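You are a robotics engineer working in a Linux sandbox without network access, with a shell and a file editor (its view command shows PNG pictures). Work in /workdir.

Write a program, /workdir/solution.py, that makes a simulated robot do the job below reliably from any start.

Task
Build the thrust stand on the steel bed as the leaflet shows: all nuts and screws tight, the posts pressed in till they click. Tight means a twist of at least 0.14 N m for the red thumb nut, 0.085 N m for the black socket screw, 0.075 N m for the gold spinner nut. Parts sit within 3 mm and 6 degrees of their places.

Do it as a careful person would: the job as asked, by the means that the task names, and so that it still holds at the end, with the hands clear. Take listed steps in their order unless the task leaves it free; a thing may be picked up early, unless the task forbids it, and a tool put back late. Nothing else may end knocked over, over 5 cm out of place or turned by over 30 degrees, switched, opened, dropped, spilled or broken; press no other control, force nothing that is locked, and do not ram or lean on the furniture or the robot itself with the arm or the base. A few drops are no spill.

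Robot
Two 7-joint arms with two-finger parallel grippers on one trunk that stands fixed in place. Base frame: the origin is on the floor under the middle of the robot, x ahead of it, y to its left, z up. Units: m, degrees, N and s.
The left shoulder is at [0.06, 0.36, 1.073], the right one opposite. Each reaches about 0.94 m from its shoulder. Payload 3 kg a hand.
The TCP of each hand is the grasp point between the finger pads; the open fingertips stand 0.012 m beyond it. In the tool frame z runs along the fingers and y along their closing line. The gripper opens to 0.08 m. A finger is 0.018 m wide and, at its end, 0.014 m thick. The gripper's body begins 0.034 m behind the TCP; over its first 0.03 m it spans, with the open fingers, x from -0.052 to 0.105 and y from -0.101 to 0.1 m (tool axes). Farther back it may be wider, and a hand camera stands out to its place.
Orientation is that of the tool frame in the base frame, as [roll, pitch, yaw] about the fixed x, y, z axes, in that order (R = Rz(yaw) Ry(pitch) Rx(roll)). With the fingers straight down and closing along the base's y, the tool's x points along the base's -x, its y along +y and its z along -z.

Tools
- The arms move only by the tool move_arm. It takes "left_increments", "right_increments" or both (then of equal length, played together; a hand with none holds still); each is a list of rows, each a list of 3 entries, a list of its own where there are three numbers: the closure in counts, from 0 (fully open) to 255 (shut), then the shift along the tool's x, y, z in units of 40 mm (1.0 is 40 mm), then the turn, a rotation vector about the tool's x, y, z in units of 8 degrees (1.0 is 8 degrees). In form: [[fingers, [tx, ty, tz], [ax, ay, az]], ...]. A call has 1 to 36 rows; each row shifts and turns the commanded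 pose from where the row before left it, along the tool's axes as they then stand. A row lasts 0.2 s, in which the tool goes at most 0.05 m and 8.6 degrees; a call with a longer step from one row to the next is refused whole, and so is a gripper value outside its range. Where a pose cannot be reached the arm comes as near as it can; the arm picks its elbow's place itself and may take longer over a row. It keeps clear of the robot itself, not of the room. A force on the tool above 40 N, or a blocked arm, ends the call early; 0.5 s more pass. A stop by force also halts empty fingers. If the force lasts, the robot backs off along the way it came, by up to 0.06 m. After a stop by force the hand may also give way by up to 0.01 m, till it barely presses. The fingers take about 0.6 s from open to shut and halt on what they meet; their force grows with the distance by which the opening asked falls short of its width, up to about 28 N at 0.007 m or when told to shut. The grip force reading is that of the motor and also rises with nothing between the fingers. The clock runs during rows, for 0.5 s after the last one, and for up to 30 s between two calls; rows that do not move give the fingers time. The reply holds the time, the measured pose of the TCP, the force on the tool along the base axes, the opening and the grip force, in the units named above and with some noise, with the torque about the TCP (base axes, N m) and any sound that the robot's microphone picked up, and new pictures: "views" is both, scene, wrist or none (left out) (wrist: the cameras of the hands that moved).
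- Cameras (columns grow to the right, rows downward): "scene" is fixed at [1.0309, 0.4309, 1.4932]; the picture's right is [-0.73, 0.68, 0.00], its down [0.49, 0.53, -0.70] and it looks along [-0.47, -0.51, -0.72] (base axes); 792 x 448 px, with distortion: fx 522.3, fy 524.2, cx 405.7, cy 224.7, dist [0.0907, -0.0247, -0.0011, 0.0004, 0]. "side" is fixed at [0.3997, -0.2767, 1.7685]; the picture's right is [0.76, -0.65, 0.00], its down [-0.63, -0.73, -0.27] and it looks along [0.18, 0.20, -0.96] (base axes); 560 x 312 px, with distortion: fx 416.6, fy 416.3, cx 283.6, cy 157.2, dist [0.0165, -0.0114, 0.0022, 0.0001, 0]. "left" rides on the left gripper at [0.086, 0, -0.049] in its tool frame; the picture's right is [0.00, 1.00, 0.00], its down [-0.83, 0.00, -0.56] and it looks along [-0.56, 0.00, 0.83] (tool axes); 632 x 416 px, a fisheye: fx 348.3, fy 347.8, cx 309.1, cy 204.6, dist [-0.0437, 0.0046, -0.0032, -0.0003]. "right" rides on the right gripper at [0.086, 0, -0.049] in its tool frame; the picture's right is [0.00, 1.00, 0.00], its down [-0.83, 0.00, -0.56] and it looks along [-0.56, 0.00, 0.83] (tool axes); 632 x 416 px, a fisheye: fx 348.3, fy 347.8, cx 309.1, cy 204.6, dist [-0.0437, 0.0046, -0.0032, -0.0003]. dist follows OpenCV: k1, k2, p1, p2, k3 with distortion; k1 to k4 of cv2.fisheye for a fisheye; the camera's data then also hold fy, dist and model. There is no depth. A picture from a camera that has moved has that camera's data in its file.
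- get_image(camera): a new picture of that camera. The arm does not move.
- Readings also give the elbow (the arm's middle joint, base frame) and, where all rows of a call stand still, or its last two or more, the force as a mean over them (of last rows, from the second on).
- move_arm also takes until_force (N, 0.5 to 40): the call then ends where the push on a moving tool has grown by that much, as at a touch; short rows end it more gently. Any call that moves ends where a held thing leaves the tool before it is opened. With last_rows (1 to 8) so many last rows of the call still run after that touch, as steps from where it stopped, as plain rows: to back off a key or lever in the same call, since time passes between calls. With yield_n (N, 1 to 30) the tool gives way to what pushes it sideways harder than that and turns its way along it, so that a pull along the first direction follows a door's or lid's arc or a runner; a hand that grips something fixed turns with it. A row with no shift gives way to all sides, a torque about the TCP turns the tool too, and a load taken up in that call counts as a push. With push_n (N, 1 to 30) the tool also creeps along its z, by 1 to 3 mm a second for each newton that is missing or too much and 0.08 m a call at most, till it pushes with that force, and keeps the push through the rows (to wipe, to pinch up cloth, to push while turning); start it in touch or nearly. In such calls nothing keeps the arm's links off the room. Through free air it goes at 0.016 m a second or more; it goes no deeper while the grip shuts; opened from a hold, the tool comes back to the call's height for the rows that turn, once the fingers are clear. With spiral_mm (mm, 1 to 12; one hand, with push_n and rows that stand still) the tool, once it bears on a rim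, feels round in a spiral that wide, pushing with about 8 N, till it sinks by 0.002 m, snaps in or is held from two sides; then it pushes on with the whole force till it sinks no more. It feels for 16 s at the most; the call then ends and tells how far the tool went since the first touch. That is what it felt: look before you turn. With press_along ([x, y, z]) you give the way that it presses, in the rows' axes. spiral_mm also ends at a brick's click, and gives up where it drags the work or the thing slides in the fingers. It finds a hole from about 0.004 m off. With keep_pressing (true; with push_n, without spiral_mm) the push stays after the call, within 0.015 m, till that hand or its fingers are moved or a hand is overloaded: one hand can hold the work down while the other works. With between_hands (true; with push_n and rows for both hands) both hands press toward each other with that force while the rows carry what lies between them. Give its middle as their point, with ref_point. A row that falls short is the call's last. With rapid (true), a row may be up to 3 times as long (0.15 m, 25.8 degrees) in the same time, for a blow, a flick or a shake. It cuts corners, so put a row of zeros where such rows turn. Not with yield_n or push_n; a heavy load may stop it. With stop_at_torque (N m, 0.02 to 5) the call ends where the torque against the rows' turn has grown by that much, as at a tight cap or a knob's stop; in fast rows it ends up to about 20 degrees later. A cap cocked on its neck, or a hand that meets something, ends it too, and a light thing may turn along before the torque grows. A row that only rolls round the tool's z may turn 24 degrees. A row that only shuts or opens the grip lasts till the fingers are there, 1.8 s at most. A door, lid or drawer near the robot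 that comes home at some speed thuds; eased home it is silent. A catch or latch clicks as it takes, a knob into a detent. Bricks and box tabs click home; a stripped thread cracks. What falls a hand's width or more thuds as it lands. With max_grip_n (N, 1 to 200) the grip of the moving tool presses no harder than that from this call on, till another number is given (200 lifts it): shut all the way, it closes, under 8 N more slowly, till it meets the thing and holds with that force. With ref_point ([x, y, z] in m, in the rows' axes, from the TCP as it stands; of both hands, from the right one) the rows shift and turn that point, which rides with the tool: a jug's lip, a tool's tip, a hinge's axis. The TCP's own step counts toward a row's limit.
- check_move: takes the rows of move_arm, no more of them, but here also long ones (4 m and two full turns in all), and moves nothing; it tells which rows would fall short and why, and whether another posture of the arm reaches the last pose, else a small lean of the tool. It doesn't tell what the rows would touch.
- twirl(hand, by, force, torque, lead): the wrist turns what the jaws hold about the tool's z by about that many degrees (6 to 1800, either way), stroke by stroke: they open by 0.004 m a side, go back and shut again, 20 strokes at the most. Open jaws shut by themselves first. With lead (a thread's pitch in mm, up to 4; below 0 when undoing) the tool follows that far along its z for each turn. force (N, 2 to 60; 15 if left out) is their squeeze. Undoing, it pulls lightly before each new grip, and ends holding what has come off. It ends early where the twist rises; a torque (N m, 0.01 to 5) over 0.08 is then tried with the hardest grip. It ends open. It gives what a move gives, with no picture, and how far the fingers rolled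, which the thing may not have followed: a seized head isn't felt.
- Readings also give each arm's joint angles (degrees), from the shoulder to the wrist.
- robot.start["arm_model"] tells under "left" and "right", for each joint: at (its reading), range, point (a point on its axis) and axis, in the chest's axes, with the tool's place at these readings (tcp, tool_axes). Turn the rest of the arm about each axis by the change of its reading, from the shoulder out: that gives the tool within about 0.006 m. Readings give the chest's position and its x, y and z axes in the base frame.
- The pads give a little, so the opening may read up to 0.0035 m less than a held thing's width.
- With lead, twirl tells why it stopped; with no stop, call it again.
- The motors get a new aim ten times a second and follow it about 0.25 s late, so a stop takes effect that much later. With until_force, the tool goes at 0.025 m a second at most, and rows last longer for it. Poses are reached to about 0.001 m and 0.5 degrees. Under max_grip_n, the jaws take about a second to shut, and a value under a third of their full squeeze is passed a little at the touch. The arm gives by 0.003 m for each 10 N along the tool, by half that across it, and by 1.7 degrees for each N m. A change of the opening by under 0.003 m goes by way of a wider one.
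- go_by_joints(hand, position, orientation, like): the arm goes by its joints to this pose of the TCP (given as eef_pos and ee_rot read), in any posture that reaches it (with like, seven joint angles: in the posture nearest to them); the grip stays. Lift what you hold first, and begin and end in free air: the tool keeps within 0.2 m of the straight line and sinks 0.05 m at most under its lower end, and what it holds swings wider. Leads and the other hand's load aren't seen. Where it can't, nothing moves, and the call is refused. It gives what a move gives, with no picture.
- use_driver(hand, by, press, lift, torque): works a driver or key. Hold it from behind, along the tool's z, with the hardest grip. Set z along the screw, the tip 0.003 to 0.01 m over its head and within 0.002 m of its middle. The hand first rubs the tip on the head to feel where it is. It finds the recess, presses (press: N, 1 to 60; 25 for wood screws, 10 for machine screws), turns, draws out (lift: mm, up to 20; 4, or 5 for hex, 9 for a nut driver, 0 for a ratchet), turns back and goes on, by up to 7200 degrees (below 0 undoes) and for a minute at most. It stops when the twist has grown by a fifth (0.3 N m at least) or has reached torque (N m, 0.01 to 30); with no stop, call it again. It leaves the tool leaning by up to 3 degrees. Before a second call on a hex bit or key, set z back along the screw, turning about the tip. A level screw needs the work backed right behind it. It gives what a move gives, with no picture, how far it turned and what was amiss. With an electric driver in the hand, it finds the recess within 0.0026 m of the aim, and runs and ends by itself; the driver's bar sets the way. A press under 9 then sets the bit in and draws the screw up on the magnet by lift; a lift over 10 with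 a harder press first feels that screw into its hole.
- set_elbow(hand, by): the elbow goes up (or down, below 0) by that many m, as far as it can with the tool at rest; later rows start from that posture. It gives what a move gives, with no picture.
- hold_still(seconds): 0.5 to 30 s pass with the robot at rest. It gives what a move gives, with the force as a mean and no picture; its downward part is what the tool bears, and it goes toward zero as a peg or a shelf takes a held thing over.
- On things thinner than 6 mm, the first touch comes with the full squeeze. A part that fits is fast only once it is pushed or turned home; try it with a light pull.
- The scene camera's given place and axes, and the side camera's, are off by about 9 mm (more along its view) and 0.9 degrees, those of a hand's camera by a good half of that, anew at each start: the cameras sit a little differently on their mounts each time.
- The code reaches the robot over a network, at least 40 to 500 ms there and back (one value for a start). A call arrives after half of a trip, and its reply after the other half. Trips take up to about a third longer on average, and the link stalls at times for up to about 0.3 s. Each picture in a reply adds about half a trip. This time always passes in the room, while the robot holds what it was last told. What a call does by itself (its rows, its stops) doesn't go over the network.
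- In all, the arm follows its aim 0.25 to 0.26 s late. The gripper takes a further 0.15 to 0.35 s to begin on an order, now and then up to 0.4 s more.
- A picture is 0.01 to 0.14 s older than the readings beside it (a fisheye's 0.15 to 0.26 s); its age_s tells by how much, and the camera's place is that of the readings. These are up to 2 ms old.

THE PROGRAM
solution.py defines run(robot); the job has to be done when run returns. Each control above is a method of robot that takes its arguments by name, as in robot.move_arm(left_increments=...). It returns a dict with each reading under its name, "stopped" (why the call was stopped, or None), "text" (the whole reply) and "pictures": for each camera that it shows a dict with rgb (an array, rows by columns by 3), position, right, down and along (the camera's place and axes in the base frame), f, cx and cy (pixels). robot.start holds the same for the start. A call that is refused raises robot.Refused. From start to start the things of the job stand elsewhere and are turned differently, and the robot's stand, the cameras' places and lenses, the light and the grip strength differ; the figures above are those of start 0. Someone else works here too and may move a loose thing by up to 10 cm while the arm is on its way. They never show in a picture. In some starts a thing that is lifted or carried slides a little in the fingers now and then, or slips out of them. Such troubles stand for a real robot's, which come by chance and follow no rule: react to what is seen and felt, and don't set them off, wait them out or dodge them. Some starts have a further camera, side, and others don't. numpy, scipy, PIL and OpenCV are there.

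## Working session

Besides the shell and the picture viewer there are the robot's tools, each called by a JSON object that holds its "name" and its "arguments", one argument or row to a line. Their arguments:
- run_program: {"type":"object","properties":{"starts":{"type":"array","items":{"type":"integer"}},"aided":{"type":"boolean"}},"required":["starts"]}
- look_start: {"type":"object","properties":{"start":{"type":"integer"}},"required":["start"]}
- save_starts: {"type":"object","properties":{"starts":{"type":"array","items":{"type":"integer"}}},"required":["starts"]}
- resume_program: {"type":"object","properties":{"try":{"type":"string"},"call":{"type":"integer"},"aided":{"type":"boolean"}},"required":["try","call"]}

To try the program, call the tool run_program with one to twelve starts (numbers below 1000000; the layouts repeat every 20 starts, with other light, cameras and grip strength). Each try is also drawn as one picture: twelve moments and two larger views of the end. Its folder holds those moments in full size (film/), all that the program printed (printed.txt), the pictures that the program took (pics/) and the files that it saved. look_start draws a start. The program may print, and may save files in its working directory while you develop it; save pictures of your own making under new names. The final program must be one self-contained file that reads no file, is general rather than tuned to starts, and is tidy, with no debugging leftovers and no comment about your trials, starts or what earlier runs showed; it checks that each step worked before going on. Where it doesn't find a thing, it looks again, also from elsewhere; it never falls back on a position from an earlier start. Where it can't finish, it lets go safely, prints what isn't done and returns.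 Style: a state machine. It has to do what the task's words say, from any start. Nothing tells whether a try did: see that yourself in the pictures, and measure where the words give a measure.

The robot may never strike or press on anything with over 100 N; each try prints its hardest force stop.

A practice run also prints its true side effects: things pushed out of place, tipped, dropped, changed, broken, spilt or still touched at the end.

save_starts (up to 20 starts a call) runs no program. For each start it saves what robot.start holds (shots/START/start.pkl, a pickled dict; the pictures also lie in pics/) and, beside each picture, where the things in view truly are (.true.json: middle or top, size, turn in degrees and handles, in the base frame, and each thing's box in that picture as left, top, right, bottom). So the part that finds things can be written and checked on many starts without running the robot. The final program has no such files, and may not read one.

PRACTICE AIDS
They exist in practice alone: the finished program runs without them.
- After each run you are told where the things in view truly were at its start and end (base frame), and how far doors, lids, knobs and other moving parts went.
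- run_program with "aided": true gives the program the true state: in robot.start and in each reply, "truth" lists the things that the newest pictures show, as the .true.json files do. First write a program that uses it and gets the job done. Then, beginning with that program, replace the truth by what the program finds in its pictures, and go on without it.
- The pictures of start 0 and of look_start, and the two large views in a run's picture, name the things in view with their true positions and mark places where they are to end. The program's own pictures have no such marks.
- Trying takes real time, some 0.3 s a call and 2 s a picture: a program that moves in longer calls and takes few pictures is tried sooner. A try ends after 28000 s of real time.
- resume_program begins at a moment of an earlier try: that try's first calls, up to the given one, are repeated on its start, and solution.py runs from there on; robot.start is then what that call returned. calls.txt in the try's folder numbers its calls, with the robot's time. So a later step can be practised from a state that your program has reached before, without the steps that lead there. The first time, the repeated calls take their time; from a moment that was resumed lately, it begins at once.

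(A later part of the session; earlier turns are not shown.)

```bash
cd /workdir/dev; cat p7_job.py
```

```text
# --------------------------------------------------------------------------
# The job, as the leaflet shows it
# --------------------------------------------------------------------------

@dataclass(eq=False)
class Step:
    """One part and its place. Lengths are in millimetres."""
    part: str
    base: str
    place: tuple          # in the frame of the base
    entry: float          # height over the place at which the part meets its guide
    loose: float = 0.0    # height at which it rests till it is fastened
    bias: float = 0.0     # degrees by which it is set against the drag of a later nut
    lead: float = 0.0     # pitch of a nut that the fingers turn
    torque: float = 0.0   # twist that tightens it
    push: float = 0.0     # force that presses it home
    presses: tuple = ()   # points of the part for a fingertip to press on

    @property
    def perches(self):
        """Whether the part would fall off if it were let go before its first turns."""
        return self.entry - self.loose < 2


DRIVER_HOME = Step("driver", "driver stand", (0, 0, 4), 40)
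DRIVER_ASIDE = Step("driver", "driver stand", (-92, 0, 3), 11)
LEAFLET_STEPS = (
    Step("spacer", "bed", (np.mean(STUDS), 0, 0), 46),
    Step("load cell", "bed", (0, 0, 12), 34),
    *(Step("thumb nut", "bed", (x, 0, 34), 12, loose=6.5, lead=1.0, torque=0.2) for x in STUDS),
    Step("motor", "load cell", (0, 0, 14), 8),
    *(Step("screw", "load cell", (x, 0, 16), 12, loose=5, torque=0.13) for x in sorted(SCREW_HOLES)),
    DRIVER_HOME,
    Step("propeller", "load cell", (0, 0, 48), 14, bias=2),
    Step("spinner nut", "load cell", (0, 0, 57), 5.5, loose=4.5, lead=0.8, torque=0.12),
    *(Step("post", "bed", (x, y, -8), 8, loose=1.7, push=20, presses=((0, 0, 75.5),)) for x, y in GUARD_SPOTS),
    Step("guard ring", "bed", (0, 0, 55.5), 12, push=9, presses=tuple((x, y, 16) for x, y in GUARD_SPOTS)),
)
SCREW_STEPS = [step for step in LEAFLET_STEPS if step.part == "screw"]
LOOSE_PARTS = ("guard ring", "load cell", "motor", "spacer", "propeller", "thumb nut", "spinner nut", "screw")
PEG_HEIGHT = 13 * MM

FIRST_LOOKS = ((0.5, -0.25), (0.5, 0.0), (0.6, -0.2), (0.5, -0.4))
PARKING = {"left": pointing_down((0.30, 0.62, 1.15)), "right": pointing_down((0.40, -0.36, 1.12))}
SURVEY_LOOKS = ((-0.1, -0.22, -25), (-0.1, 0.0, -25), (-0.1, 0.24, -25),
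                (0.1, 0.24, -10), (0.1, 0.0, -10), (0.1, -0.22, -10))
CALIBRATION_LOOKS = ((0.2, -90, 0), (0.15, -90, -25), (0.2, 0, 15), (0.2, 0, -30),
                     (0.15, 90, -25), (0.2, 90, 0), (0.18, 170, -15))
MOUNT_DOUBT = spread(5, 5, 7, 0.6, 0.6, 0.6)
HOVER = 70 * MM
MOST_SETBACKS = 12


class State(enum.Enum):
    PREPARE = enum.auto()
    SURVEY = enum.auto()
    NEXT_STEP = enum.auto()
    LOCATE = enum.auto()
    GRIP = enum.auto()
    STAGE = enum.auto()
    DRIVE = enum.auto()
    CARRY = enum.auto()
    SET_IN = enum.auto()
    CHECK = enum.auto()
    TWIRL = enum.auto()
    PRESS = enum.auto()
    RECOVER = enum.auto()
    INSPECT = enum.auto()
    GIVE_UP = enum.auto()
    DONE = enum.auto()


class Builder:
    """The state machine. Each state is the method of its name and returns the next state."""

    def __init__(self, robot):
        self.right, self.left = Hand(robot, "right"), Hand(robot, "left")
        self.hand = self.right
        self.bench = Bench()
        self.first_view = None
        self.surveyed = False
        self.step = self.thing = self.goal = None
        self.agenda = list(LEAFLET_STEPS)
        self.seated = {}       # step -> the thing that sits at its place
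        self.fastened = set()
        self.done = set()
        self.twirls = []       # for each twirl of the present nut, whether the twist stopped it
        self.setbacks = 0

    def run(self):
        state = State.PREPARE
        while state is not State.DONE:
            try:
                state = getattr(self, state.name.lower())()
            except Trouble as trouble:
                print(f"Setback: {trouble}.")
                if isinstance(trouble, Dropped):
                    self.lose(self.hand.load, apply(self.hand.pose @ self.hand.hold, self.hand.load.kind.shape.centre))
                    self.hand.load = None
                self.setbacks += 1
                state = State.RECOVER
            if self.setbacks > MOST_SETBACKS and state is not State.DONE:
                state = State.GIVE_UP

    # ---- Looking -----------------------------------------------------------

    def look_at(self, target, reach, yaw=0.0, tilt=0.0):
        """A list with one view of the point, or with none if the hand can't get there."""
        tool = plan_view(self.bench, self.right, target, reach, yaw, tilt)
        if tool is None:
            return []
        self.right.ask_opening(FULL_OPENING)
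        travel(self.bench, self.right, tool)
        return [self.right.look()]

    def look_twice_at(self, target, reach):
        yaw = wrap(yaw_of(self.right.aim) - 180)
        return self.look_at(target, reach, yaw, -10) + self.look_at(target, reach, yaw - math.copysign(90, yaw - 30), 0)

    def look_round(self, yaw=0.0):
        middle = self.bench.named("bed")[0].centre
        return [view for x, y, tilt in SURVEY_LOOKS
                for view in self.look_at((middle[0] + x, middle[1] + y, self.bench.height), 0.3, yaw, tilt)]

    def find_loose_parts(self, views):
        """Gives a pose to each loose part that has none yet and shows in the views."""
        bench = self.bench
        for name in LOOSE_PARTS:
            missing = [thing for thing in bench.named(name) if thing.pose is None]
            support = PEG_HEIGHT * (name == "propeller")
            fits = bench.detect(KINDS[name], views, bench.area(), support, count=6 * len(missing)) if missing else []
            for thing in missing:
                score, pose = best_of([fit for fit in fits if bench.overlap(thing.kind.shape, fit[1]) < 2 * MM])
                thing.pose = pose if score > SURE_MERIT else None

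    def calibrate(self, views, reaches, marks_only=False):
        """Fits the camera's mount and the bed together; what else is known moves with the bed."""
        bed = self.bench.named("bed")[0]
        pose = refine(BED, bed.pose, views, bed.pose, spread(10, 10, 5, yaw=2), self.bench.blockers(bed),
                      reaches, marks_only, MOUNT_DOUBT)
        correction = pose @ inverse(bed.pose)
        for thing in self.bench.known():
            thing.pose = correction @ thing.pose
        self.bench.height = pose[2, 3] - 10 * MM

    def track(self, views):
        """Keeps the places of the bed and the holders under the hand up to date."""
        hand = self.hand
        held = [(hand.load.kind.shape, hand.pose @ hand.hold)] if hand.load else []
        for base in self.bench.known():
            below = np.hypot(*(base.centre - hand.pose[:3, 3])[:2]) < base.kind.shape.radius
            if views and below and base.kind.name in ("bed", "rack", "driver stand"):
                self.bench.track(base, views, held)

    def measure(self, thing):
        """Takes the place of a part on which others are to sit."""
        views = self.look_twice_at(apply(thing.pose, (0, 0, 0.02)), 0.15)
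        self.track(views)
        shape, blockers = thing.kind.shape, self.bench.blockers(thing)
        level = flat(*thing.pose[:2, 3], self.bench.height + 22 * MM, yaw_of(thing.pose))
        score, pose = settle_on(thing.kind, level, views, blockers, 3) if views else (0, None)
        if score < LEAST_MERIT:
            raise Trouble(f"the {thing.kind.name} can't be seen in its place")
        thing.pose = refine(shape, pose, views, pose, spread(0.5, 0.5, yaw=0.3), blockers, (1.5, 1, 1), True)

    def holders(self, kind):
        """Poses in which a thing of a kind would stand in a holder or sit on its guide."""
        poses = []
        if kind.name == "post":
            poses += [rack.pose @ shift(x * MM, 0, 6 * MM) for rack in self.bench.named("rack") for x in RACK_HOLES]
        if kind.name == "driver":
            poses += [self.place(DRIVER_HOME), self.place(DRIVER_ASIDE)]
        elif self.step and self.step.part == kind.name:
            poses += [raised(self.place(self.step), height * MM) for height in np.arange(0, self.step.entry + 5, 5)]
        taken = [thing.pose for thing in self.bench.known() if thing.kind is kind]
        return [pose for pose in poses if all(distance(pose, other) > 8 * MM for other in taken)]

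    def fit_in_holder(self, kind, pose, views, skip=None):
        lean = min(8.0, 0.4 / kind.shape.radius)
        yaw = lean * (kind.period > 0)
        return fit_within(kind.shape, pose, views, self.bench.blockers(skip), kind.shape.centre * (1, 1, 0),
                          spread(0, 0, 3, lean / 2, lean / 2, yaw), spread(0.6, 0.6, 2, lean / 2, lean / 2, yaw))

    def candidates(self, kind, views, area):
        """(merit, pose) pairs for all ways in which a thing may lie in an area, best first."""
        fits = [self.fit_in_holder(kind, pose, nearest_views(pose[:3, 3] + kind.shape.centre, views) or views)
                for pose in self.holders(kind) if common_area(area, area_round(pose[:3, 3], 5 * MM))]
        supports = [(0.0, common_area(area, self.bench.area()))]
        for name, height in (("bed", 10 * MM), ("propeller stand", PEG_HEIGHT), ("load cell", 44 * MM)):
            for below in self.bench.named(name):
                if below.pose is not None and (name != "load cell" or below in self.seated.values()):
                    corners = apply(below.pose, below.kind.shape.corners)
                    supports.append((height, common_area(area, zip(corners.min(0), corners.max(0)))))
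        for (height, part), fall in itertools.product(supports, ((0, 0), *kind.falls)):
            if part:
                fits += self.bench.detect(kind, views, part, height, fall, count=4)
        return sorted(fits, key=lambda fit: -fit[0])

    def examine(self, thing, pose):
        """Looks closely at a spot where the thing may be; gives the best merit and pose."""
        kind, shape = thing.kind, thing.kind.shape
        middle = apply(pose, shape.centre)
        thing.pose = pose
        try:
            views = self.look_twice_at(middle, 0.13 + 0.7 * shape.radius)
        finally:
            thing.pose = None
        fits = self.candidates(kind, views, area_round(middle, 15 * MM)) if views else []
        for _, start in fits[:2] + [(0, pose)] * bool(views):
            score, propped = fit_within(shape, start, views, self.bench.blockers(), shape.centre,
                                        spread(3, 3, 6, 8, 8), spread(3, 3, 5, 10, 10, 5))
            fits.append((score - 0.1, propped))
        return best_of(fits)

    def look_at_load(self):
        """Brings the pose of the held thing up to date; tells how far it has shifted."""
        hand, shape = self.hand, self.hand.load.kind.shape
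        view = hand.look()
        score, pose = fit_in_fingers(shape, hand.pose @ hand.hold, view, hand.grasp.contact)
        before = hand.hold
        if score > LEAST_MERIT:
            hand.hold = inverse(hand.pose) @ pose
        self.track([view])
        return np.linalg.norm(apply(hand.hold, shape.corners) - apply(before, shape.corners), axis=1).max()

    # ---- Places ------------------------------------------------------------

    def place(self, step):
        return self.bench.named(step.base)[0].pose @ shift(*(np.array(step.place) * MM))

    def goals(self):
        """The poses in which the present part may be set in, and their costs."""
        step, period = self.step, self.thing.kind.period
        yaws = np.arange(0, 360, period or 7.5)
        rest = raised(self.place(step), step.loose * MM)
        costs = 10.0 * (np.abs(wrap(yaws)) > 10) * (step.part == "driver")
        return np.array([rest @ turn("z", yaw + step.bias) for yaw in yaws]), costs

    def sits(self, step, pose, height_mm):
        """Whether a pose is at the step's place, or no more than so high over it."""
        relative, kind = inverse(self.place(step)) @ pose, KINDS[step.part]
        turned = abs(wrap(yaw_of(relative), kind.period)) if kind.period else 0.0
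        heights = apply(relative, kind.shape.corners)[:, 2] - kind.shape.corners[:, 2]
        return (np.hypot(*relative[:2, 3]) < 2.5 * MM and turned < 5 and lean_of(relative) < 10
                and -5 * MM < heights.mean() < height_mm * MM and heights.max() < (height_mm + 2) * MM)

    def is_in(self, pose):
        """Whether the present part is far enough in to be fastened, or to stay."""
        step = self.step
        return self.sits(step, pose, step.entry + 1.5 if step.lead or step.presses else step.loose + 2)

    def is_threaded(self, step):
        """Whether a nut or screw was last known to be some way along its thread."""
        return step.torque and self.sits(step, self.seated[step].pose, step.loose - 1.5)

    def staging_goals(self, hand):
        """Poses on a free spot of the mat in which the present part can be set down, and their costs."""
        thing, bench = self.thing, self.bench
        kind, relief = thing.kind, bench.relief(thing)
        free = cv2.distanceTransform(np.uint8(relief.layers[0] < bench.height + MM), cv2.DIST_L2, 5) * relief.CELL
        (front, back), (right, left) = bench.mat
        inset = kind.shape.radius + 20 * MM
        spots = np.mgrid[front + inset:back - inset:0.01, right + 0.12:left - inset:0.01].reshape(2, -1).T
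        merits = np.minimum(free[tuple(relief.cells(spots).T)], inset + 40 * MM)
        for reaching in {hand, self.right}:
            span = np.linalg.norm(spots - reaching.arm.points[0, :2], axis=1)
            merits -= np.maximum(0, np.abs(span - 0.55) - 0.13) + 0.01 * np.abs(span - 0.55)
        rests = [(0, resting(kind.shape))]
        if thing.pose is not None and lean_of(thing.pose) > 30:
            leans = [lean for lean in (-kind.rights_itself, kind.rights_itself) if lean]
            rests += [(3, resting(kind.shape, *fall)) for lean in leans for fall in ((lean, 0), (0, lean))]
            rests += [(20, resting(kind.shape, *fall)) for fall in kind.falls[:1] if lean_of(thing.pose) > 150 > max(fall)]
        options = list(itertools.product(rests, range(0, 360, 15)))
        spot = spots[merits.argmax()]
        return (np.array([flat(*spot, bench.height, yaw) @ rest for (_, rest), yaw in options]),
                np.array([float(cost) for (cost, _), _ in options]))

    def driver_is_in_the_way(self):
        driver = self.bench.named("driver")[0]
        return (self.thing is not driver and driver.pose is not None and self.sits(DRIVER_HOME, driver.pose, 5)
                and distance(driver.pose, self.thing.pose) < 0.14)

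    def plan_driver_detour(self):
        """Has the driver wait in a spare hole of its stand till the present step is done."""
        self.agenda.insert(self.agenda.index(self.step), replace(DRIVER_ASIDE))
        if DRIVER_HOME in self.done:
            self.done.remove(DRIVER_HOME)
< truncated lines 290-420 >
...     bench.add(name, pose)
        bench.add("driver", bench.named("driver stand")[0].pose @ shift(z=4 * MM))
        for pose in self.holders(KINDS["post"]):
            bench.add("post", pose)
        for step in LEAFLET_STEPS:
            if step.part in LOOSE_PARTS:
                bench.add(step.part)
        self.find_loose_parts(views)
        for yaw in (60, -60):
            if len(bench.known()) < len(bench.things):
                self.find_loose_parts(self.look_round(yaw))
        for propeller in (thing for thing in bench.named("propeller") if thing.pose is not None):
            score, pose = best_of(bench.detect(KINDS["propeller stand"], views, area_round(propeller.centre, 0.04)))
            bench.add("propeller stand", pose if score > LEAST_MERIT / 2 else None)
        bench.unseen_height = 0.0
        bed = bench.named("bed")[0]
        close = [view for reach, yaw, tilt in CALIBRATION_LOOKS for view in self.look_at(bed.pose[:3, 3], reach, yaw, tilt)]
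        self.calibrate(views + close, (8, 6, 4, 3, 2, 1.5, 1))
        self.calibrate(views + close, (2, 1.5, 1, 1), marks_only=True)
        if len(close) < 3 or merit(BED, bed.pose, close, bench.blockers(bed)) < SURE_MERIT:
            raise Trouble("the views of the bed do not agree")
        self.surveyed = True
        return State.NEXT_STEP

    def next_step(self):
        waiting = [step for step in self.agenda if step not in self.done]
        if not waiting:
            return State.INSPECT
        step = waiting[0]
        if step is not self.step:
            if step.part == "motor":
                self.measure(self.bench.named(step.base)[0])
            self.step, self.setbacks, self.twirls = step, 0, []
        if step in self.seated:
            self.thing = self.seated[step]
            return State.CHECK
        spare = [thing for thing in self.bench.named(step.part) if thing not in self.seated.values()]
        just_lost = [thing for thing in spare if thing.pose is None and thing.last_seen is not None]
        self.thing = (just_lost or sorted(spare, key=lambda thing: 999 if thing.pose is None else lean_of(thing.pose) // 20))[0]
        return State.LOCATE if self.thing.pose is None else State.GRIP

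    def locate(self):
        """Searches for the present part: where it was last, then all over the bench."""
        thing = self.thing
        for nearby in (True, False)[thing.last_seen is None:]:
            if nearby:
                views = self.look_twice_at((*thing.last_seen[:2], self.bench.height + 20 * MM), 0.27)
                area = area_round(thing.last_seen, 0.13)
            else:
                views, area = self.look_round(yaw=(0, 45, -45)[self.setbacks % 3]), self.bench.area()
            examined = []
            for score, pose in self.candidates(thing.kind, views, area) if views else ():
                middle = apply(pose, thing.kind.shape.centre)
                if score < LEAST_MERIT / 2 or len(examined) == 3:
                    break
                if all(np.linalg.norm(middle - other) > 20 * MM for other in examined):
                    examined.append(middle)
                    score, pose = self.examine(thing, pose)
                    if score > SURE_MERIT - 0.015 * self.setbacks:
                        thing.pose = pose
                        return self.after_seating(pose) if self.is_in(pose) else State.NEXT_STEP
        self.setbacks += 2
        raise Trouble(f"the {thing.kind.name} can't be found")

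    def grip(self):
        """Looks at the part once more from just above, and picks it up."""
        hand, thing, looked = self.hand, self.thing, False
        for _ in range(4):
            grasp = plan_grasp(self.bench, hand, thing, *self.goals(), end_on=self.step.perches)
            if grasp is None:
                return State.STAGE
            hover = raised(thing.pose @ inverse(grasp.approach), HOVER)
            looked &= distance(hand.aim, hover) < 8 * MM and angle_between(hand.aim, hover) < 10
            hand.ask_opening(grasp.opening)
            travel(self.bench, hand, hover)
            if looked:
                break
            views, looked = [hand.look()], True
            self.track(views)
            if thing.kind.shape.height > 50 * MM and lean_of(thing.pose) < 20:
                score, pose = self.fit_in_holder(thing.kind, thing.pose, views, thing)
            else:
                score, pose = settle_on(thing.kind, thing.pose, views, self.bench.blockers(thing), 4)
            if score < (LEAST_MERIT if self.setbacks else SURE_MERIT):
                self.lose(thing, thing.centre)
                raise Trouble(f"the {thing.kind.name} is no longer where it was")
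            thing.pose = pose
        else:
            raise Trouble(f"no steady view of the {thing.kind.name} was had")
        self.pick_up(grasp)
        self.look_at_load()
        return State.DRIVE if self.step is DRIVER_HOME else State.CARRY

    def stage(self):
        """Moves a part that can't go straight to its place to a free spot, upright if it can."""
        if self.driver_is_in_the_way():
            self.plan_driver_detour()
            return State.NEXT_STEP
        self.setbacks += 1
        for hand in (self.right, self.left):
            grasp = plan_grasp(self.bench, hand, self.thing, *self.staging_goals(hand))
            if grasp is not None:
                break
        else:
            self.lose(self.thing, self.thing.centre)
            raise Trouble(f"no hand can get at the {self.step.part}")
        if hand is self.left:
            self.park(self.right)
        self.hand = hand
        hand.ask_opening(grasp.opening)
        travel(self.bench, hand, raised(self.thing.pose @ inverse(grasp.approach), HOVER))
        self.pick_up(grasp)
        self.put_aside()
        return State.RECOVER

    def drive(self):
        """Tightens the next loose screw with the driver that the hand holds."""
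        hand = self.hand
        step = next((step for step in SCREW_STEPS if step not in self.fastened), None)
        if step not in self.seated or lean_of(hand.hold) < 170:
            return State.CARRY

        def head():
            return apply(self.place(step), (0, 0, SCREW.height))

        def over_head(yaw):
            return pointing_down(head() + (step.loose + 4.5) * MM * UP, yaw) @ shift(*-hand.hold[:3, 3])

        yaws = range(0, 360, 15)
        index = easiest(self.bench, hand, [over_head(yaw) for yaw in yaws], hand.opening)
        if index is None:
            raise Trouble("the driver can't be brought over the screw")
        travel(self.bench, hand, raised(over_head(yaws[index]), 30 * MM))
        self.look_at_load()
        if lean_of(hand.hold) < 177.5:
            self.setbacks += 1
            return State.CARRY
        start, tip = over_head(yaws[index]), hand.hold[:3, 3]
        if not self.come_down_to(start):
            raise Trouble("the driver's tip met something over the screw")
        hand.home_in(start, tip)
        stopped = self.turn_screw(step, tip)
        if not stopped:
            hand.lower(20 * MM)
        depth = head()[2] - apply(hand.pose, tip)[2]
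        hand.rise(40 * MM)
        if stopped and depth > 1.5 * MM:
            self.seated[step].pose = self.place(step)
            self.fastened.add(step)
            return State.DRIVE
        if depth > 4 * MM and not self.is_threaded(step):
            self.lose(self.seated[step], head())
            self.done.discard(step)
            raise Trouble("the screw is no longer in its hole")
        raise Trouble("the screw is not tight yet")

    def carry(self):
        """Takes the part to above its place and sees how it sits in the fingers."""
        step = self.step
        for _ in range(3):
            goal = self.carry_over(*self.goals(), (step.entry - step.loose + 35) * MM)
            if goal is None:
                break
            self.goal = inverse(self.place(step)) @ goal
            if self.look_at_load() < 4 * MM:
                if self.holds_end_on() or not step.perches:
                    return State.SET_IN
                break
        self.put_aside()
        raise Trouble(f"the {step.part} has to be gripped anew")

    def set_in(self):
        """Lowers the part on to its guide, feels it in and lets go."""
        hand, step, centre = self.hand, self.step, self.thing.kind.shape.centre
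        goal, guided = self.place(step) @ self.goal, (step.entry - step.loose) * MM
        tool = goal @ inverse(hand.hold)
        start = raised(tool, guided + 3 * MM)

        def height():
            return (apply(hand.pose @ hand.hold, centre) - apply(goal, centre))[2]

        hand.follow([raised(tool, hand.aim[2, 3] - tool[2, 3])])
        if hand.lower(hand.aim[2, 3] - start[2, 3]) and height() > guided + 5 * MM:
            raise Trouble(f"the {step.part} touched something too early")
        hand.home_in(start, apply(hand.hold, centre * (1, 1, 0)))
        hand.sounds = ""
        hand.lower(height() + 2 * MM, stride=2 * MM)
        if height() > max(guided - 2.5 * MM, 2 * MM):
            hand.push_down(step.push or 7, spiral_mm=min(6, 3 + self.setbacks))
        elif step.push or height() > 1.5 * MM:
            hand.push_down(step.push or 6)
        if height() > 2.5 * MM:
            self.look_at_load()
            if height() > max(2.5 * MM, 0.4 * guided):
                if self.setbacks % 4 == 3 and step.part != "driver":
                    hand.rise(guided + 10 * MM)
                    self.put_aside()
                raise Trouble(f"the {step.part} did not go in")
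        self.thing.pose, self.seated[step] = goal, self.thing
        if step.perches:
            hand.load = None
            self.turn_nut()
        hand.let_go(hand.grasp.opening)
        if step.part == "post" and "snap" in hand.sounds:
            self.fastened.add(step)
        hand.rise(60 * MM)
        return State.CHECK

    def check(self):
        """Sees that the part sits at its place. A screw hardly shows on the
        black mount; it has been felt to go in, and the driver will feel it again."""
        step, thing = self.step, self.thing
        over_it = np.hypot(*(self.hand.pose[:2, 3] - thing.centre[:2])) < thing.kind.shape.radius + 10 * MM
        for from_here in (True, False)[not over_it:]:
            views = [self.hand.look()] if from_here else self.look_twice_at(thing.centre, 0.13 + thing.kind.shape.radius)
            self.track(views)
            if step in SCREW_STEPS:
                return self.after_seating(thing.pose)
            place = self.place(step)
            place = place @ turn("z", yaw_of(inverse(place) @ thing.pose))
            heights = np.arange(0, step.entry + 1, 5) if step.lead else [step.loose / 2]
            score, pose = best_of([self.fit_in_holder(thing.kind, raised(place, height * MM), views, thing)
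                                   for height in heights if views])
            if score > SURE_MERIT - 0.08 and self.is_in(pose):
                return self.after_seating(pose)
        if self.is_threaded(step):
            self.setbacks += 1
            return self.after_seating(thing.pose)
        self.lose(thing, thing.centre)
        raise Trouble(f"the {step.part} is not seen at its place")

    def twirl(self):
        """Grips the nut anew and turns it on; it is tight when the twist has stopped it twice running."""
        hand, step, nut = self.hand, self.step, self.thing
        place = self.place(step)
        spot = (*place[:2, 3], max(nut.pose[2, 3], place[2, 3]) + 15.5 * MM)
        opening = (nut.kind.grips[0][2] + 12) * MM
        tools = [pointing_down(spot, yaw) for yaw in range(0, 360, 15)]
        index = easiest(self.bench, hand, tools, opening, skip=nut)
        if index is None:
            raise Trouble(f"the fingers can't get round the {step.part}")
        hand.ask_opening(opening)
        travel(self.bench, hand, raised(tools[index], 50 * MM))
        if not self.come_down_to(tools[index]):
            raise Trouble(f"the fingers met something on their way to the {step.part}")
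        if self.twirls[-1:] == [True] and not self.sits(step, nut.pose, 2.5):
            hand.twirl(-300, step.lead, 2 * step.torque)
            self.setbacks += 2
        self.turn_nut()
        hand.set_opening(opening)
        hand.rise(50 * MM)
        return State.CHECK

    def press(self):
        """Presses the part home with the shut fingers."""
        hand, step, thing = self.hand, self.step, self.thing
        hand.ask_opening(0)
        for point in apply(thing.pose, np.array(step.presses) * MM):
            tools = [pointing_down(point + 18 * MM * UP, yaw) for yaw in range(0, 360, 30)]
            index = easiest(self.bench, hand, tools, 0)
            if index is None:
                raise Trouble(f"the fingers can't get at the {step.part}")
            travel(self.bench, hand, raised(tools[index], 20 * MM))
            self.come_down_to(tools[index])
            hand.lower((12 + step.entry) * MM, 1.25 * step.push, stride=MM)
            hand.rise(30 * MM)
        self.fastened.add(step)
        self.look_at(thing.centre, 0.13 + thing.kind.shape.radius, wrap(yaw_of(hand.aim) - 180))
        return State.CHECK

    def recover(self):
        """Gets the hands clear and takes the job up again."""
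        hand = self.hand
        if hand.pose[2, 3] < self.bench.height + 0.2:
            hand.rise(50 * MM)
        if hand is self.left:
            if hand.load:
                self.put_aside()
            self.park(hand)
            self.hand = self.right
        if not self.surveyed:
            return State.PREPARE
        if self.hand.load:
            return State.DRIVE if self.step is DRIVER_HOME else State.CARRY
        return State.NEXT_STEP

    def inspect(self):
        """Takes a last look at the finished stand and clears the hand away."""
        views = self.look_twice_at(self.place(LEAFLET_STEPS[-1])[:3, 3], 0.22)
        for step, thing in self.seated.items():
            if step.part in ("propeller", "guard ring") and views:
                _, pose = self.fit_in_holder(thing.kind, thing.pose, views, thing)
                if not self.sits(step, pose, 2):
                    print(f"The {step.part} is not quite at its place.")
        self.park(self.right)
        print("The thrust stand is built.")
        return State.DONE

    def give_up(self):
        """Lets go safely and tells what is not done."""
        for action in (self.put_aside,) * bool(self.hand.load) + (lambda: self.park(self.hand),):
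            try:
                action()
            except Trouble as trouble:
                print(f"Setback: {trouble}.")
        undone = [step.part for step in LEAFLET_STEPS
                  if step not in self.done or (step in SCREW_STEPS and step not in self.fastened)]
        print("Not done: " + ", ".join(undone) + ".")
        return State.DONE


def run(robot):
    Builder(robot).run()
```

```bash
cd /workdir/dev; sed -n 285,425p p7_job.py
```

```text
    def plan_driver_detour(self):
        """Has the driver wait in a spare hole of its stand till the present step is done."""
        self.agenda.insert(self.agenda.index(self.step), replace(DRIVER_ASIDE))
        if DRIVER_HOME in self.done:
            self.done.remove(DRIVER_HOME)
            self.agenda.remove(DRIVER_HOME)
            self.agenda.insert(self.agenda.index(self.step) + 1, DRIVER_HOME)

    # ---- Handling ----------------------------------------------------------

    def lose(self, thing, last_seen):
        thing.pose, thing.last_seen = None, last_seen
        self.seated = {step: other for step, other in self.seated.items() if other is not thing}

    def park(self, hand):
        travel(self.bench, hand, PARKING[hand.side])

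    def come_down_to(self, tool):
        """Brings the open fingers down round something, from above it."""
        hand = self.hand
        touched = hand.lower(hand.aim[2, 3] - tool[2, 3] - 25 * MM)
        if not touched:
            hand.home_in(raised(tool, 25 * MM))
            touched = hand.lower(hand.pose[2, 3] - tool[2, 3])
        return not touched or hand.pose[2, 3] - tool[2, 3] < 1.5 * MM

    def pick_up(self, grasp):
        """Grips the present part from above and lifts it."""
        hand, thing = self.hand, self.thing
        tool = thing.pose @ inverse(grasp.approach)
        self.lose(thing, thing.centre)
        if not self.come_down_to(tool):
            raise Trouble(f"the fingers met something on their way to the {thing.kind.name}")
        hand.set_opening(0)
        if not -4.5 * MM < hand.opening - grasp.width < 3 * MM or hand.opening < 2 * MM:
            hand.set_opening(grasp.opening)
            raise Trouble(f"the fingers did not get the {thing.kind.name}")
        x, _, z = apply(inverse(hand.pose) @ tool, grasp.contact) - grasp.contact
        hand.load, hand.grasp, hand.hold = thing, grasp, shift(x, 0, z) @ grasp.hold
        if not hand.pull_up(45 * MM):
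            hand.let_go(grasp.opening)
            raise Trouble(f"the {thing.kind.name} does not come free")

    def carry_over(self, goals, costs, height):
        """Takes the load to above the best of the goals, and tells which that is."""
        hand = self.hand
        tools = goals @ inverse(hand.hold)
        index = easiest(self.bench, hand, tools, hand.grasp.opening, costs)
        if index is None:
            index = easiest(self.bench, hand, raised(tools, 4 * MM), hand.opening + 4 * MM, costs)
        if index is not None:
            travel(self.bench, hand, raised(tools[index], height))
            return goals[index]
        return None

    def put_aside(self):
        """Sets the load down on a free spot of the mat."""
        hand, thing = self.hand, self.hand.load
        goal = self.carry_over(*self.staging_goals(hand), 50 * MM)
        hand.lower(56 * MM if goal is not None else hand.pose[2, 3] - self.bench.height, stride=3 * MM)
        self.lose(thing, apply(hand.pose @ hand.hold, thing.kind.shape.centre))
        hand.let_go(hand.grasp.opening)
        hand.rise(HOVER)

    def holds_end_on(self):
        """Whether the load's axis lies along the tool's, as it must to be turned."""
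        return lean_of(self.hand.hold) > 177 and np.hypot(*self.hand.hold[:2, 3]) < 3 * MM

    def turn_nut(self):
        """Turns the nut between the fingers on, for as long as one call lasts."""
        hand, step = self.hand, self.step
        hand.twirl(1800, step.lead, step.torque)
        self.twirls.append("torque" in hand.stop)
        if self.twirls[-2:] == [True, True]:
            self.fastened.add(step)
        elif len(self.twirls) > 6:
            self.setbacks += 2

    def turn_screw(self, step, tip):
        """Drives the screw under the tip; tells whether the twist has stopped it."""
        hand = self.hand
        for _ in range(10):
            hand.work_driver(3600, step.torque)
            if hand.stop:
                break
            self.seated[step].pose = raised(self.place(step), step.loose / 2 * MM)
            hand.follow([pointing_down(apply(hand.pose, tip), yaw_of(hand.pose) - 180) @ shift(*-tip)])
        return "twist" in hand.stop

    def after_seating(self, pose):
        """Notes that the present part sits at its place, and tells what it needs next."""
        step, thing = self.step, self.thing
        thing.pose, self.seated[step] = pose, thing
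        if step.lead and step not in self.fastened:
            return State.TWIRL
        if step.presses and step not in self.fastened:
            return State.PRESS
        if (step.lead or step.presses) and not self.sits(step, pose, 1.6):
            self.fastened.discard(step)
            raise Trouble(f"the {step.part} is not right down")
        if step.part == "driver":
            self.seated.pop(step)
            if step is DRIVER_HOME and not self.fastened.issuperset(SCREW_STEPS):
                return State.NEXT_STEP
        self.done.add(step)
        return State.NEXT_STEP

    # ---- The states --------------------------------------------------------

    def prepare(self):
        """Clears the left arm away and finds the bed."""
        self.bench = Bench()
        self.park(self.left)
        for x, y in FIRST_LOOKS:
            self.right.ask_opening(FULL_OPENING)
            travel(self.bench, self.right, pointing_down((x, y, 1.15), 0, -15) @ shift(*-CAMERA_ON_TOOL))
            self.first_view = self.right.look()
            score, pose = best_of(self.bench.detect(KINDS["bed"], [self.first_view], area_round((0.62, -0.2), 0.4, 0.55)))
            if score > SURE_MERIT:
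                self.bench.add("bed", pose)
                self.bench.find_mat([self.first_view])
                return State.SURVEY
        raise Trouble("the steel bed is not in sight")

    def survey(self):
        """Finds everything on the bench, and how the hand's camera sits."""
        bench = self.bench
        bench.unseen_height = KINDS["driver"].shape.height + 15 * MM
        views = [self.first_view] + self.look_round()
        self.calibrate(views, (12, 10, 8, 6, 4, 3, 2, 1.5, 1))
        bench.find_mat(views)
        for name in ("leaflet", "driver stand", "rack"):
            score, pose = best_of(bench.detect(KINDS[name], views, bench.mat, count=8))
            if score < LEAST_MERIT:
                raise Trouble(f"the {name} is not in sight")
            bench.add(name, pose)
        bench.add("driver", bench.named("driver stand")[0].pose @ shift(z=4 * MM))
        for pose in self.holders(KINDS["post"]):
            bench.add("post", pose)
        for step in LEAFLET_STEPS:
            if step.part in LOOSE_PARTS:
```

```bash
cd /workdir/dev; cat p4_arm.py p5_bench.py
```

```text
# --------------------------------------------------------------------------
# The arms
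# --------------------------------------------------------------------------

ROW_SHIFT, ROW_TURN, MOST_ROWS = 40 * MM, 8.0, 36
SHUT = 255
LIGHT_TOUCH = 3.0


class Trouble(Exception):
    """Something did not go as it should."""


class Dropped(Trouble):
    """The held thing has left the fingers."""


class ArmModel:
    """Kinematics of one arm, from the joint axes that the robot reports."""

    def __init__(self, start, side):
        model = start["arm_model"][side]
        chest = np.array(start["chest position"], float)
        self.at = np.radians(model["at"])
        self.limits = np.radians(model["range"])
        self.points = np.array(model["point"], float) + chest
        self.axes = unit(model["axis"])
        self.tool = shift(*(np.array(model["tcp"]) + chest))
        self.tool[:3, :3] = Rotation.from_matrix(np.array(model["tool_axes"]).T).as_matrix()
        self.sense = float(np.sign(self.axes[0, 2]))

    def forward(self, joints):
        """Tool poses, joint points and joint axes for rows of joint angles."""
        pose = np.tile(np.eye(4), (len(joints), 1, 1))
        points, axes = [], []
        for point, axis, angle in zip(self.points, self.axes, (joints - self.at).T):
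            points.append(pose[:, :3, :3] @ point + pose[:, :3, 3])
            axes.append(pose[:, :3, :3] @ axis)
            step = np.tile(np.eye(4), (len(joints), 1, 1))
            step[:, :3, :3] = Rotation.from_rotvec(angle[:, None] * axis).as_matrix()
            step[:, :3, 3] = point - step[:, :3, :3] @ point
            pose = pose @ step
        return pose @ self.tool, np.stack(points, 1), np.stack(axes, 1)

    def solve(self, poses):
        """Joint angles for each pose with the elbow upright, and how many
        degrees they stay inside their limits (below 0: out of reach)."""
        poses = np.asarray(poses)
        ahead = poses[:, :3, 3] - 0.3 * poses[:, :3, 2] - self.points[0]
        bearing = np.arctan2(ahead[:, 1], ahead[:, 0])
        yaw = np.arctan2(-poses[:, 0, 1], poses[:, 1, 1])
        joints = np.tile(np.radians([0.0, 25.0, 0.0, 125.0, 0.0, 40.0, 0.0]), (len(poses), 1))
        joints[:, 0], joints[:, 6] = self.sense * bearing, self.sense * (bearing - yaw)
        free = [0, 1, 3, 4, 5, 6]
        for _ in range(20):
            tool, points, axes = self.forward(joints)
            twist = Rotation.from_matrix(poses[:, :3, :3] @ tool[:, :3, :3].transpose(0, 2, 1)).as_rotvec()
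            miss = np.hstack([poses[:, :3, 3] - tool[:, :3, 3], 0.2 * twist])
            if np.abs(miss).max() < 1e-4:
                break
            slope = np.concatenate([np.cross(axes, tool[:, None, :3, 3] - points), 0.2 * axes], -1)[:, free]
            normal = slope @ slope.transpose(0, 2, 1) + 1e-5 * np.eye(6)
            step = np.linalg.solve(normal, slope @ miss[..., None])[..., 0]
            joints[:, free] += step / np.maximum(1, np.abs(step).max(1, keepdims=True) / 0.4)
        middle = self.limits.mean(1)
        joints = middle + wrap(joints - middle, 2 * math.pi)
        room = np.degrees(np.minimum(joints - self.limits[:, 0], self.limits[:, 1] - joints))
        # A nearly straight elbow or wrist is as bad as a limit.
        room[:, 3] = np.minimum(room[:, 3], np.degrees(joints[:, 3]) - 28)
        room[:, 5] = np.minimum(room[:, 5], np.degrees(joints[:, 5]) - 5)
        return joints, np.where(np.abs(miss).max(1) < 5e-4, room.min(1), -1.0)

    def links(self, joints):
        """Points (rows, points, 3) that enclose the arm's links."""
        _, points, axes = self.forward(joints)
        elbow, wrist = points[:, 3], points[:, 4]
        balls = [(points[:, 2], 0.065), ((points[:, 0] + points[:, 2]) / 2, 0.065),
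                 (elbow + 0.055 * axes[:, 3], 0.062), (elbow - 0.055 * axes[:, 3], 0.062),
                 (0.7 * elbow + 0.3 * wrist, 0.075), (0.35 * elbow + 0.65 * wrist, 0.06),
                 (wrist, 0.055), (wrist + 0.07 * axes[:, 5], 0.06)]
        outward = unit([way for way in itertools.product((-1, 0, 1), (-1, 0, 1), (-1, 0)) if any(way)])
        return np.concatenate([centre[:, None] + radius * outward for centre, radius in balls], 1)


class Hand:
    """One arm with its gripper and camera.

    pose is the measured pose of the tool and aim the commanded one. While the
    hand holds a thing, its load, hold is that thing's pose in the tool frame."""

    def __init__(self, robot, side):
        self.robot, self.side = robot, side
        self.arm = ArmModel(robot.start, side)
        self.mount = np.eye(4)
        self.closure = 0
        self.load = self.hold = self.grasp = None
        self.sounds = ""
        self._read(robot.start)
        self.aim = self.pose

    def _read(self, reply):
        self.pose = shift(*reply[f"{self.side}_eef_pos"])
        self.pose[:3, :3] = Rotation.from_euler("xyz", reply[f"{self.side}_ee_rot"], degrees=True).as_matrix()
        self.joints = np.radians(reply[f"{self.side}_joint angles"])
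        self.opening = reply[f"{self.side}_gripper_width"]
        self.stop = reply["stopped"] or ""
        self.sounds += "".join(line for line in reply["text"].splitlines() if line.startswith("heard"))

    def _call(self, control, keeps_aim=True, **arguments):
        try:
            reply = control(**arguments)
        except self.robot.Refused as refusal:
            self.aim = self.pose
            raise Trouble(f"a move was refused: {refusal}") from refusal
        self._read(reply)
        if self.stop or not keeps_aim:
            self.aim = self.pose
        if self.load and ("left the tool" in self.stop or self.opening < 2 * MM):
            raise Dropped(f"the {self.load.kind.name} has slipped out of the fingers")
        return reply

    def _play(self, rows, **options):
        return self._call(self.robot.move_arm, **{f"{self.side}_increments": rows}, **options)

    def _rows_to(self, goal, stride):
        twist = pose_twist(inverse(self.aim) @ goal)
        count = max(1, math.ceil(np.linalg.norm(twist[:3]) / stride),
                    math.ceil(math.degrees(np.linalg.norm(twist[3:])) / ROW_TURN))
        step, spin = twist[:3] / count, twist[3:] / count
        self.aim = goal
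        return [[self.closure, (Rotation.from_rotvec(-index * spin).apply(step) / ROW_SHIFT).tolist(),
                 (np.degrees(spin) / ROW_TURN).tolist()] for index in range(count)]

    def _still_rows(self, count=1):
        return [[self.closure, [0, 0, 0], [0, 0, 0]]] * count

    def follow(self, poses, stride=ROW_SHIFT):
        """Goes through free air, in straight lines from pose to pose."""
        rows = [row for pose in poses for row in self._rows_to(pose, stride)]
        for first in range(0, len(rows), MOST_ROWS):
            self._play(rows[first:first + MOST_ROWS])
            if self.stop:
                raise Trouble(f"the {self.side} arm was stopped on its way: {self.stop}")

    def rise(self, height):
        self.follow([raised(self.aim, height)], 20 * MM)
        self.aim = self.pose

    def pull_up(self, height):
        """Lifts what the fingers have gripped; tells whether it came free."""
        self._play(self._rows_to(raised(self.aim, height), 5 * MM), keeps_aim=False, until_force=14)
        return not self.stop

    def lower(self, depth, force=LIGHT_TOUCH, stride=4 * MM):
        """Goes straight down till it bears on something; tells whether it does.
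        A touch counts once a second try gets no farther."""
        start, touched_at = self.aim, np.inf
        while True:
            self._play(self._rows_to(raised(start, -depth), max(stride, depth / 30)), until_force=force)
            if "row's line" in self.stop:
                self.aim = raised(start, self.pose[2, 3] - start[2, 3])
            if not self.stop or touched_at - self.pose[2, 3] < MM:
                return bool(self.stop)
            touched_at = self.pose[2, 3]

    def push_down(self, force, **options):
        down = self.pose[:3, :3].T @ -UP
        self._play(self._still_rows(4), keeps_aim=False, push_n=force, press_along=down.tolist(), **options)

    def home_in(self, goal, point=(0, 0, 0)):
        """Takes out what the arm misses a pose by, at a point of the tool frame."""
        for _ in range(4):
            about = shift(*apply(self.pose, point))
            miss = pose_twist(inverse(about) @ goal @ inverse(self.pose) @ about)
            if np.hypot(*miss[:2]) < 0.3 * MM and abs(miss[2]) < MM and np.degrees(np.abs(miss[3:]).max()) < 0.45:
                break
            self.follow([about @ twist_pose(0.75 * miss) @ inverse(about) @ self.aim])

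    def raise_elbow(self):
        """Brings the elbow back upright if it has swung aside."""
        if abs(math.degrees(self.joints[2])) > 14:
            self._call(self.robot.set_elbow, hand=self.side, by=0.2)

    def take_posture(self, pose):
        """Goes to a pose by the joints; the tool may swing wide on the way."""
        joints, _ = self.arm.solve([pose])
        angles = Rotation.from_matrix(pose[:3, :3]).as_euler("xyz", degrees=True)
        self._call(self.robot.go_by_joints, hand=self.side, position=pose[:3, 3].tolist(),
                   orientation=angles.tolist(), like=np.degrees(joints[0]).tolist())
        self.aim = self.pose if self.stop else pose

    def ask_opening(self, width):
        self.closure = int(np.clip(round(SHUT * (1 - width / FULL_OPENING)), 0, SHUT))

    def set_opening(self, width):
        self.ask_opening(width)
        self._play(self._still_rows())

    def let_go(self, width):
        self.load = None
        self.set_opening(width)

    def look(self):
        reply = self._play(self._still_rows(), views="wrist")
        return View(reply["pictures"][self.side], self.mount, self.pose, self.opening)

    def twirl(self, degrees, lead, torque):
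        self._call(self.robot.twirl, keeps_aim=False, hand=self.side, by=degrees, force=30,
                   lead=math.copysign(lead, degrees), torque=torque)
        self.ask_opening(self.opening)

    def work_driver(self, degrees, torque):
        self._call(self.robot.use_driver, keeps_aim=False, hand=self.side, by=degrees,
                   press=10, lift=5, torque=torque)


# --------------------------------------------------------------------------
# The bench: what is known to stand where
# --------------------------------------------------------------------------

USUAL_BENCH_HEIGHT = 0.74
TALLEST_THING = 0.28
MAT_TO_WALL = 43 * MM
SURE_MERIT, LEAST_MERIT = 0.5, 0.3


class Relief:
    """How high things stand over each spot of the bench, with a tight, a fair
    and a wide margin round them."""
    CELL = 1.5 * MM
    CORNER = np.array([0.05, -0.95])
    SIZE = np.array([800, 1100])
    TIGHT, FAIR, WIDE = range(3)

    def __init__(self, things, floor):
        heights = np.full(self.SIZE, floor, np.float32)
        for thing in things:
            for corners, planes in thing.kind.shape.solids:
                self._add_solid(heights, apply(thing.pose, corners), planes @ inverse(thing.pose))
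        self.layers = []
        for size, repeats in ((3, 1), (5, 1), (5, 3)):
            disc = cv2.getStructuringElement(cv2.MORPH_ELLIPSE, (size, size))
            heights = cv2.dilate(heights, disc, iterations=repeats)
            self.layers.append(heights)

    def cells(self, points):
        return np.clip(np.rint((points[..., :2] - self.CORNER) / self.CELL).astype(int), 0, self.SIZE - 1)

    def _add_solid(self, heights, corners, planes):
        cells = self.cells(corners)
        window = tuple(slice(low, high + 1) for low, high in zip(cells.min(0), cells.max(0)))
        spots = np.moveaxis(np.mgrid[window], 0, -1) * self.CELL + self.CORNER
        rise = np.where(np.abs(planes[:, 2]) < 1e-9, 1e-9, planes[:, 2])
        limits = -(spots @ planes[:, :2].T + planes[:, 3]) / rise
        top, bottom = limits[..., rise > 0].min(-1), limits[..., rise < 0].max(-1)
        heights[window] = np.where(top > bottom, np.maximum(heights[window], top), heights[window])

    def headroom(self, points, margin):
        """How far each row of points stays above the relief."""
        cells = self.cells(points)
        return (points[..., 2] - self.layers[margin][cells[..., 0], cells[..., 1]]).min(-1)


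class Bench:
    """The things on the bench, its mat, and the wall on its right."""

    def __init__(self):
        self.height = USUAL_BENCH_HEIGHT
        self.unseen_height = TALLEST_THING
        self.mat = None
        self.things = []
        self._relief = (None, None)

    def add(self, name, pose=None):
        self.things.append(Thing(KINDS[name], pose))
        return self.things[-1]

    def named(self, name):
        return [thing for thing in self.things if thing.kind.name == name]

    def known(self, skip=None):
        return [thing for thing in self.things if thing.pose is not None and thing is not skip]

    def blockers(self, skip=None):
        return [(thing.kind.shape, thing.pose) for thing in self.known(skip)]

    def relief(self, skip=None):
        floor = self.height + self.unseen_height
        state = floor, [thing.pose.tobytes() for thing in self.known(skip)]
        if state != self._relief[0]:
            self._relief = state, Relief(self.known(skip), floor)
        return self._relief[1]

    def wall_gap(self, points):
        """How far each row of points stays from the wall."""
        wall = -1.0 if self.mat is None else self.mat[1][0] - MAT_TO_WALL
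        return points[..., 1].min(-1) - wall

    def overlap(self, shape, pose, skip=None):
        """How deep a shape at a pose would stand in the known things."""
        depths = [0.0]
        for thing in self.known(skip):
            other = thing.kind.shape
            if np.linalg.norm(thing.centre - apply(pose, shape.centre)) < shape.radius + other.radius:
                between = inverse(thing.pose) @ pose
                depths.append(other.depth(apply(between, shape.probes)).min())
                depths.append(shape.depth(apply(inverse(between), other.probes)).min())
                depths.append(other.depth(apply(between, shape.solids[0][0].mean(0)[None]))[0])
        return -min(depths)

    def track(self, base, views, held=()):
        """Corrects the place of the bed or of a holder, and so of all that stands on it."""
        blockers, corners = self.blockers(base) + list(held), base.kind.shape.corners
        near, far = (settle_on(base.kind, base.pose, views, blockers, span) for span in (2, 12))
        score, pose = far if far[0] > near[0] + 0.05 else near
        if score > LEAST_MERIT and np.abs(apply(pose, corners) - apply(base.pose, corners)).max() > 0.6 * MM:
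            back = inverse(base.pose)
            for thing in self.known():
                spot = (back @ thing.pose)[:2, 3]
                if (corners.min(0)[:2] < spot).all() and (spot < corners.max(0)[:2]).all():
                    thing.pose = pose @ back @ thing.pose

    def area(self):
        """Where things may lie: on the mat or next to it."""
        (front, back), (right, left) = self.mat
        return (front - 15 * MM, back + 15 * MM), (right - 30 * MM, left + 0.12)

    def find_mat(self, views):
        top = TopView(views, area_round(self.named("bed")[0].centre, 0.34, 0.46), self.height, 2 * MM)
        green = cv2.morphologyEx(np.uint8(top.paint("green") > 0.5), cv2.MORPH_OPEN, np.ones((7, 7)))
        xs, ys = top.xs[green.sum(0) > 40], top.ys[green.sum(1) > 40]
        if len(xs) < 50 or len(ys) < 50:
            raise Trouble("the mat is not in sight")
        self.mat = (xs[0], xs[-1]), (ys[0], ys[-1])

    def detect(self, kind, views, area, support=0.0, fall=(0, 0), count=5):
        """Where a thing that is not known yet may lie, on a support of the given
        height: (merit, pose) pairs, best first."""
        shape = kind.shape
        rest = raised(resting(shape, *fall), self.height + support)
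        if fall == (0, 0):
            level, period = rest[2, 3] + kind.level * MM, kind.period
        else:
            level, period = np.percentile(apply(rest, shape.points)[:, 2], 70), 360 * (fall != (0, 180))
        stride = np.clip(math.degrees(5 * MM / shape.radius), 5, 20)
        yaws = np.linspace(0, period, max(1, round(period / stride)), endpoint=False)
        if kind.name == "leaflet":
            yaws, period = np.arange(-30, 31, 2.5), 0

        def both_ways(spot):
            frame = upright_frame(shape, spot)
            return [spot, frame @ turn("z", 180) @ inverse(frame) @ spot][:1 + (period == 360)]

        def has_room(spot):
            return min(self.overlap(shape, pose) for pose in both_ways(spot)) < 4 * MM

        found, blockers = [], self.blockers()
        spots = likely_spots(shape, rest, level, yaws, views, area, 8 * count)
        for spot in itertools.islice(filter(has_room, spots), count):
            seeing = nearest_views(apply(spot, shape.centre), views) or views
            for pose in both_ways(spot):
                if self.overlap(shape, pose) < 4 * MM:
                    score, pose = settle_on(kind, pose, seeing, blockers, max(4, shape.radius / MM / 12))
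                    if self.overlap(shape, pose) < 2 * MM:
                        found.append((score * min(1, 0.3 + share_in_sight(shape, pose, seeing, blockers)), pose))
        return sorted(found, key=lambda fit: -fit[0])


def area_round(point, half_x, half_y=None):
    half_y = half_y or half_x
    return (point[0] - half_x, point[0] + half_x), (point[1] - half_y, point[1] + half_y)


def common_area(first, second):
    """What two areas share, or None."""
    shared = [(max(a[0], b[0]), min(a[1], b[1])) for a, b in zip(first, second)]
    return shared if all(low < high for low, high in shared) else None
```

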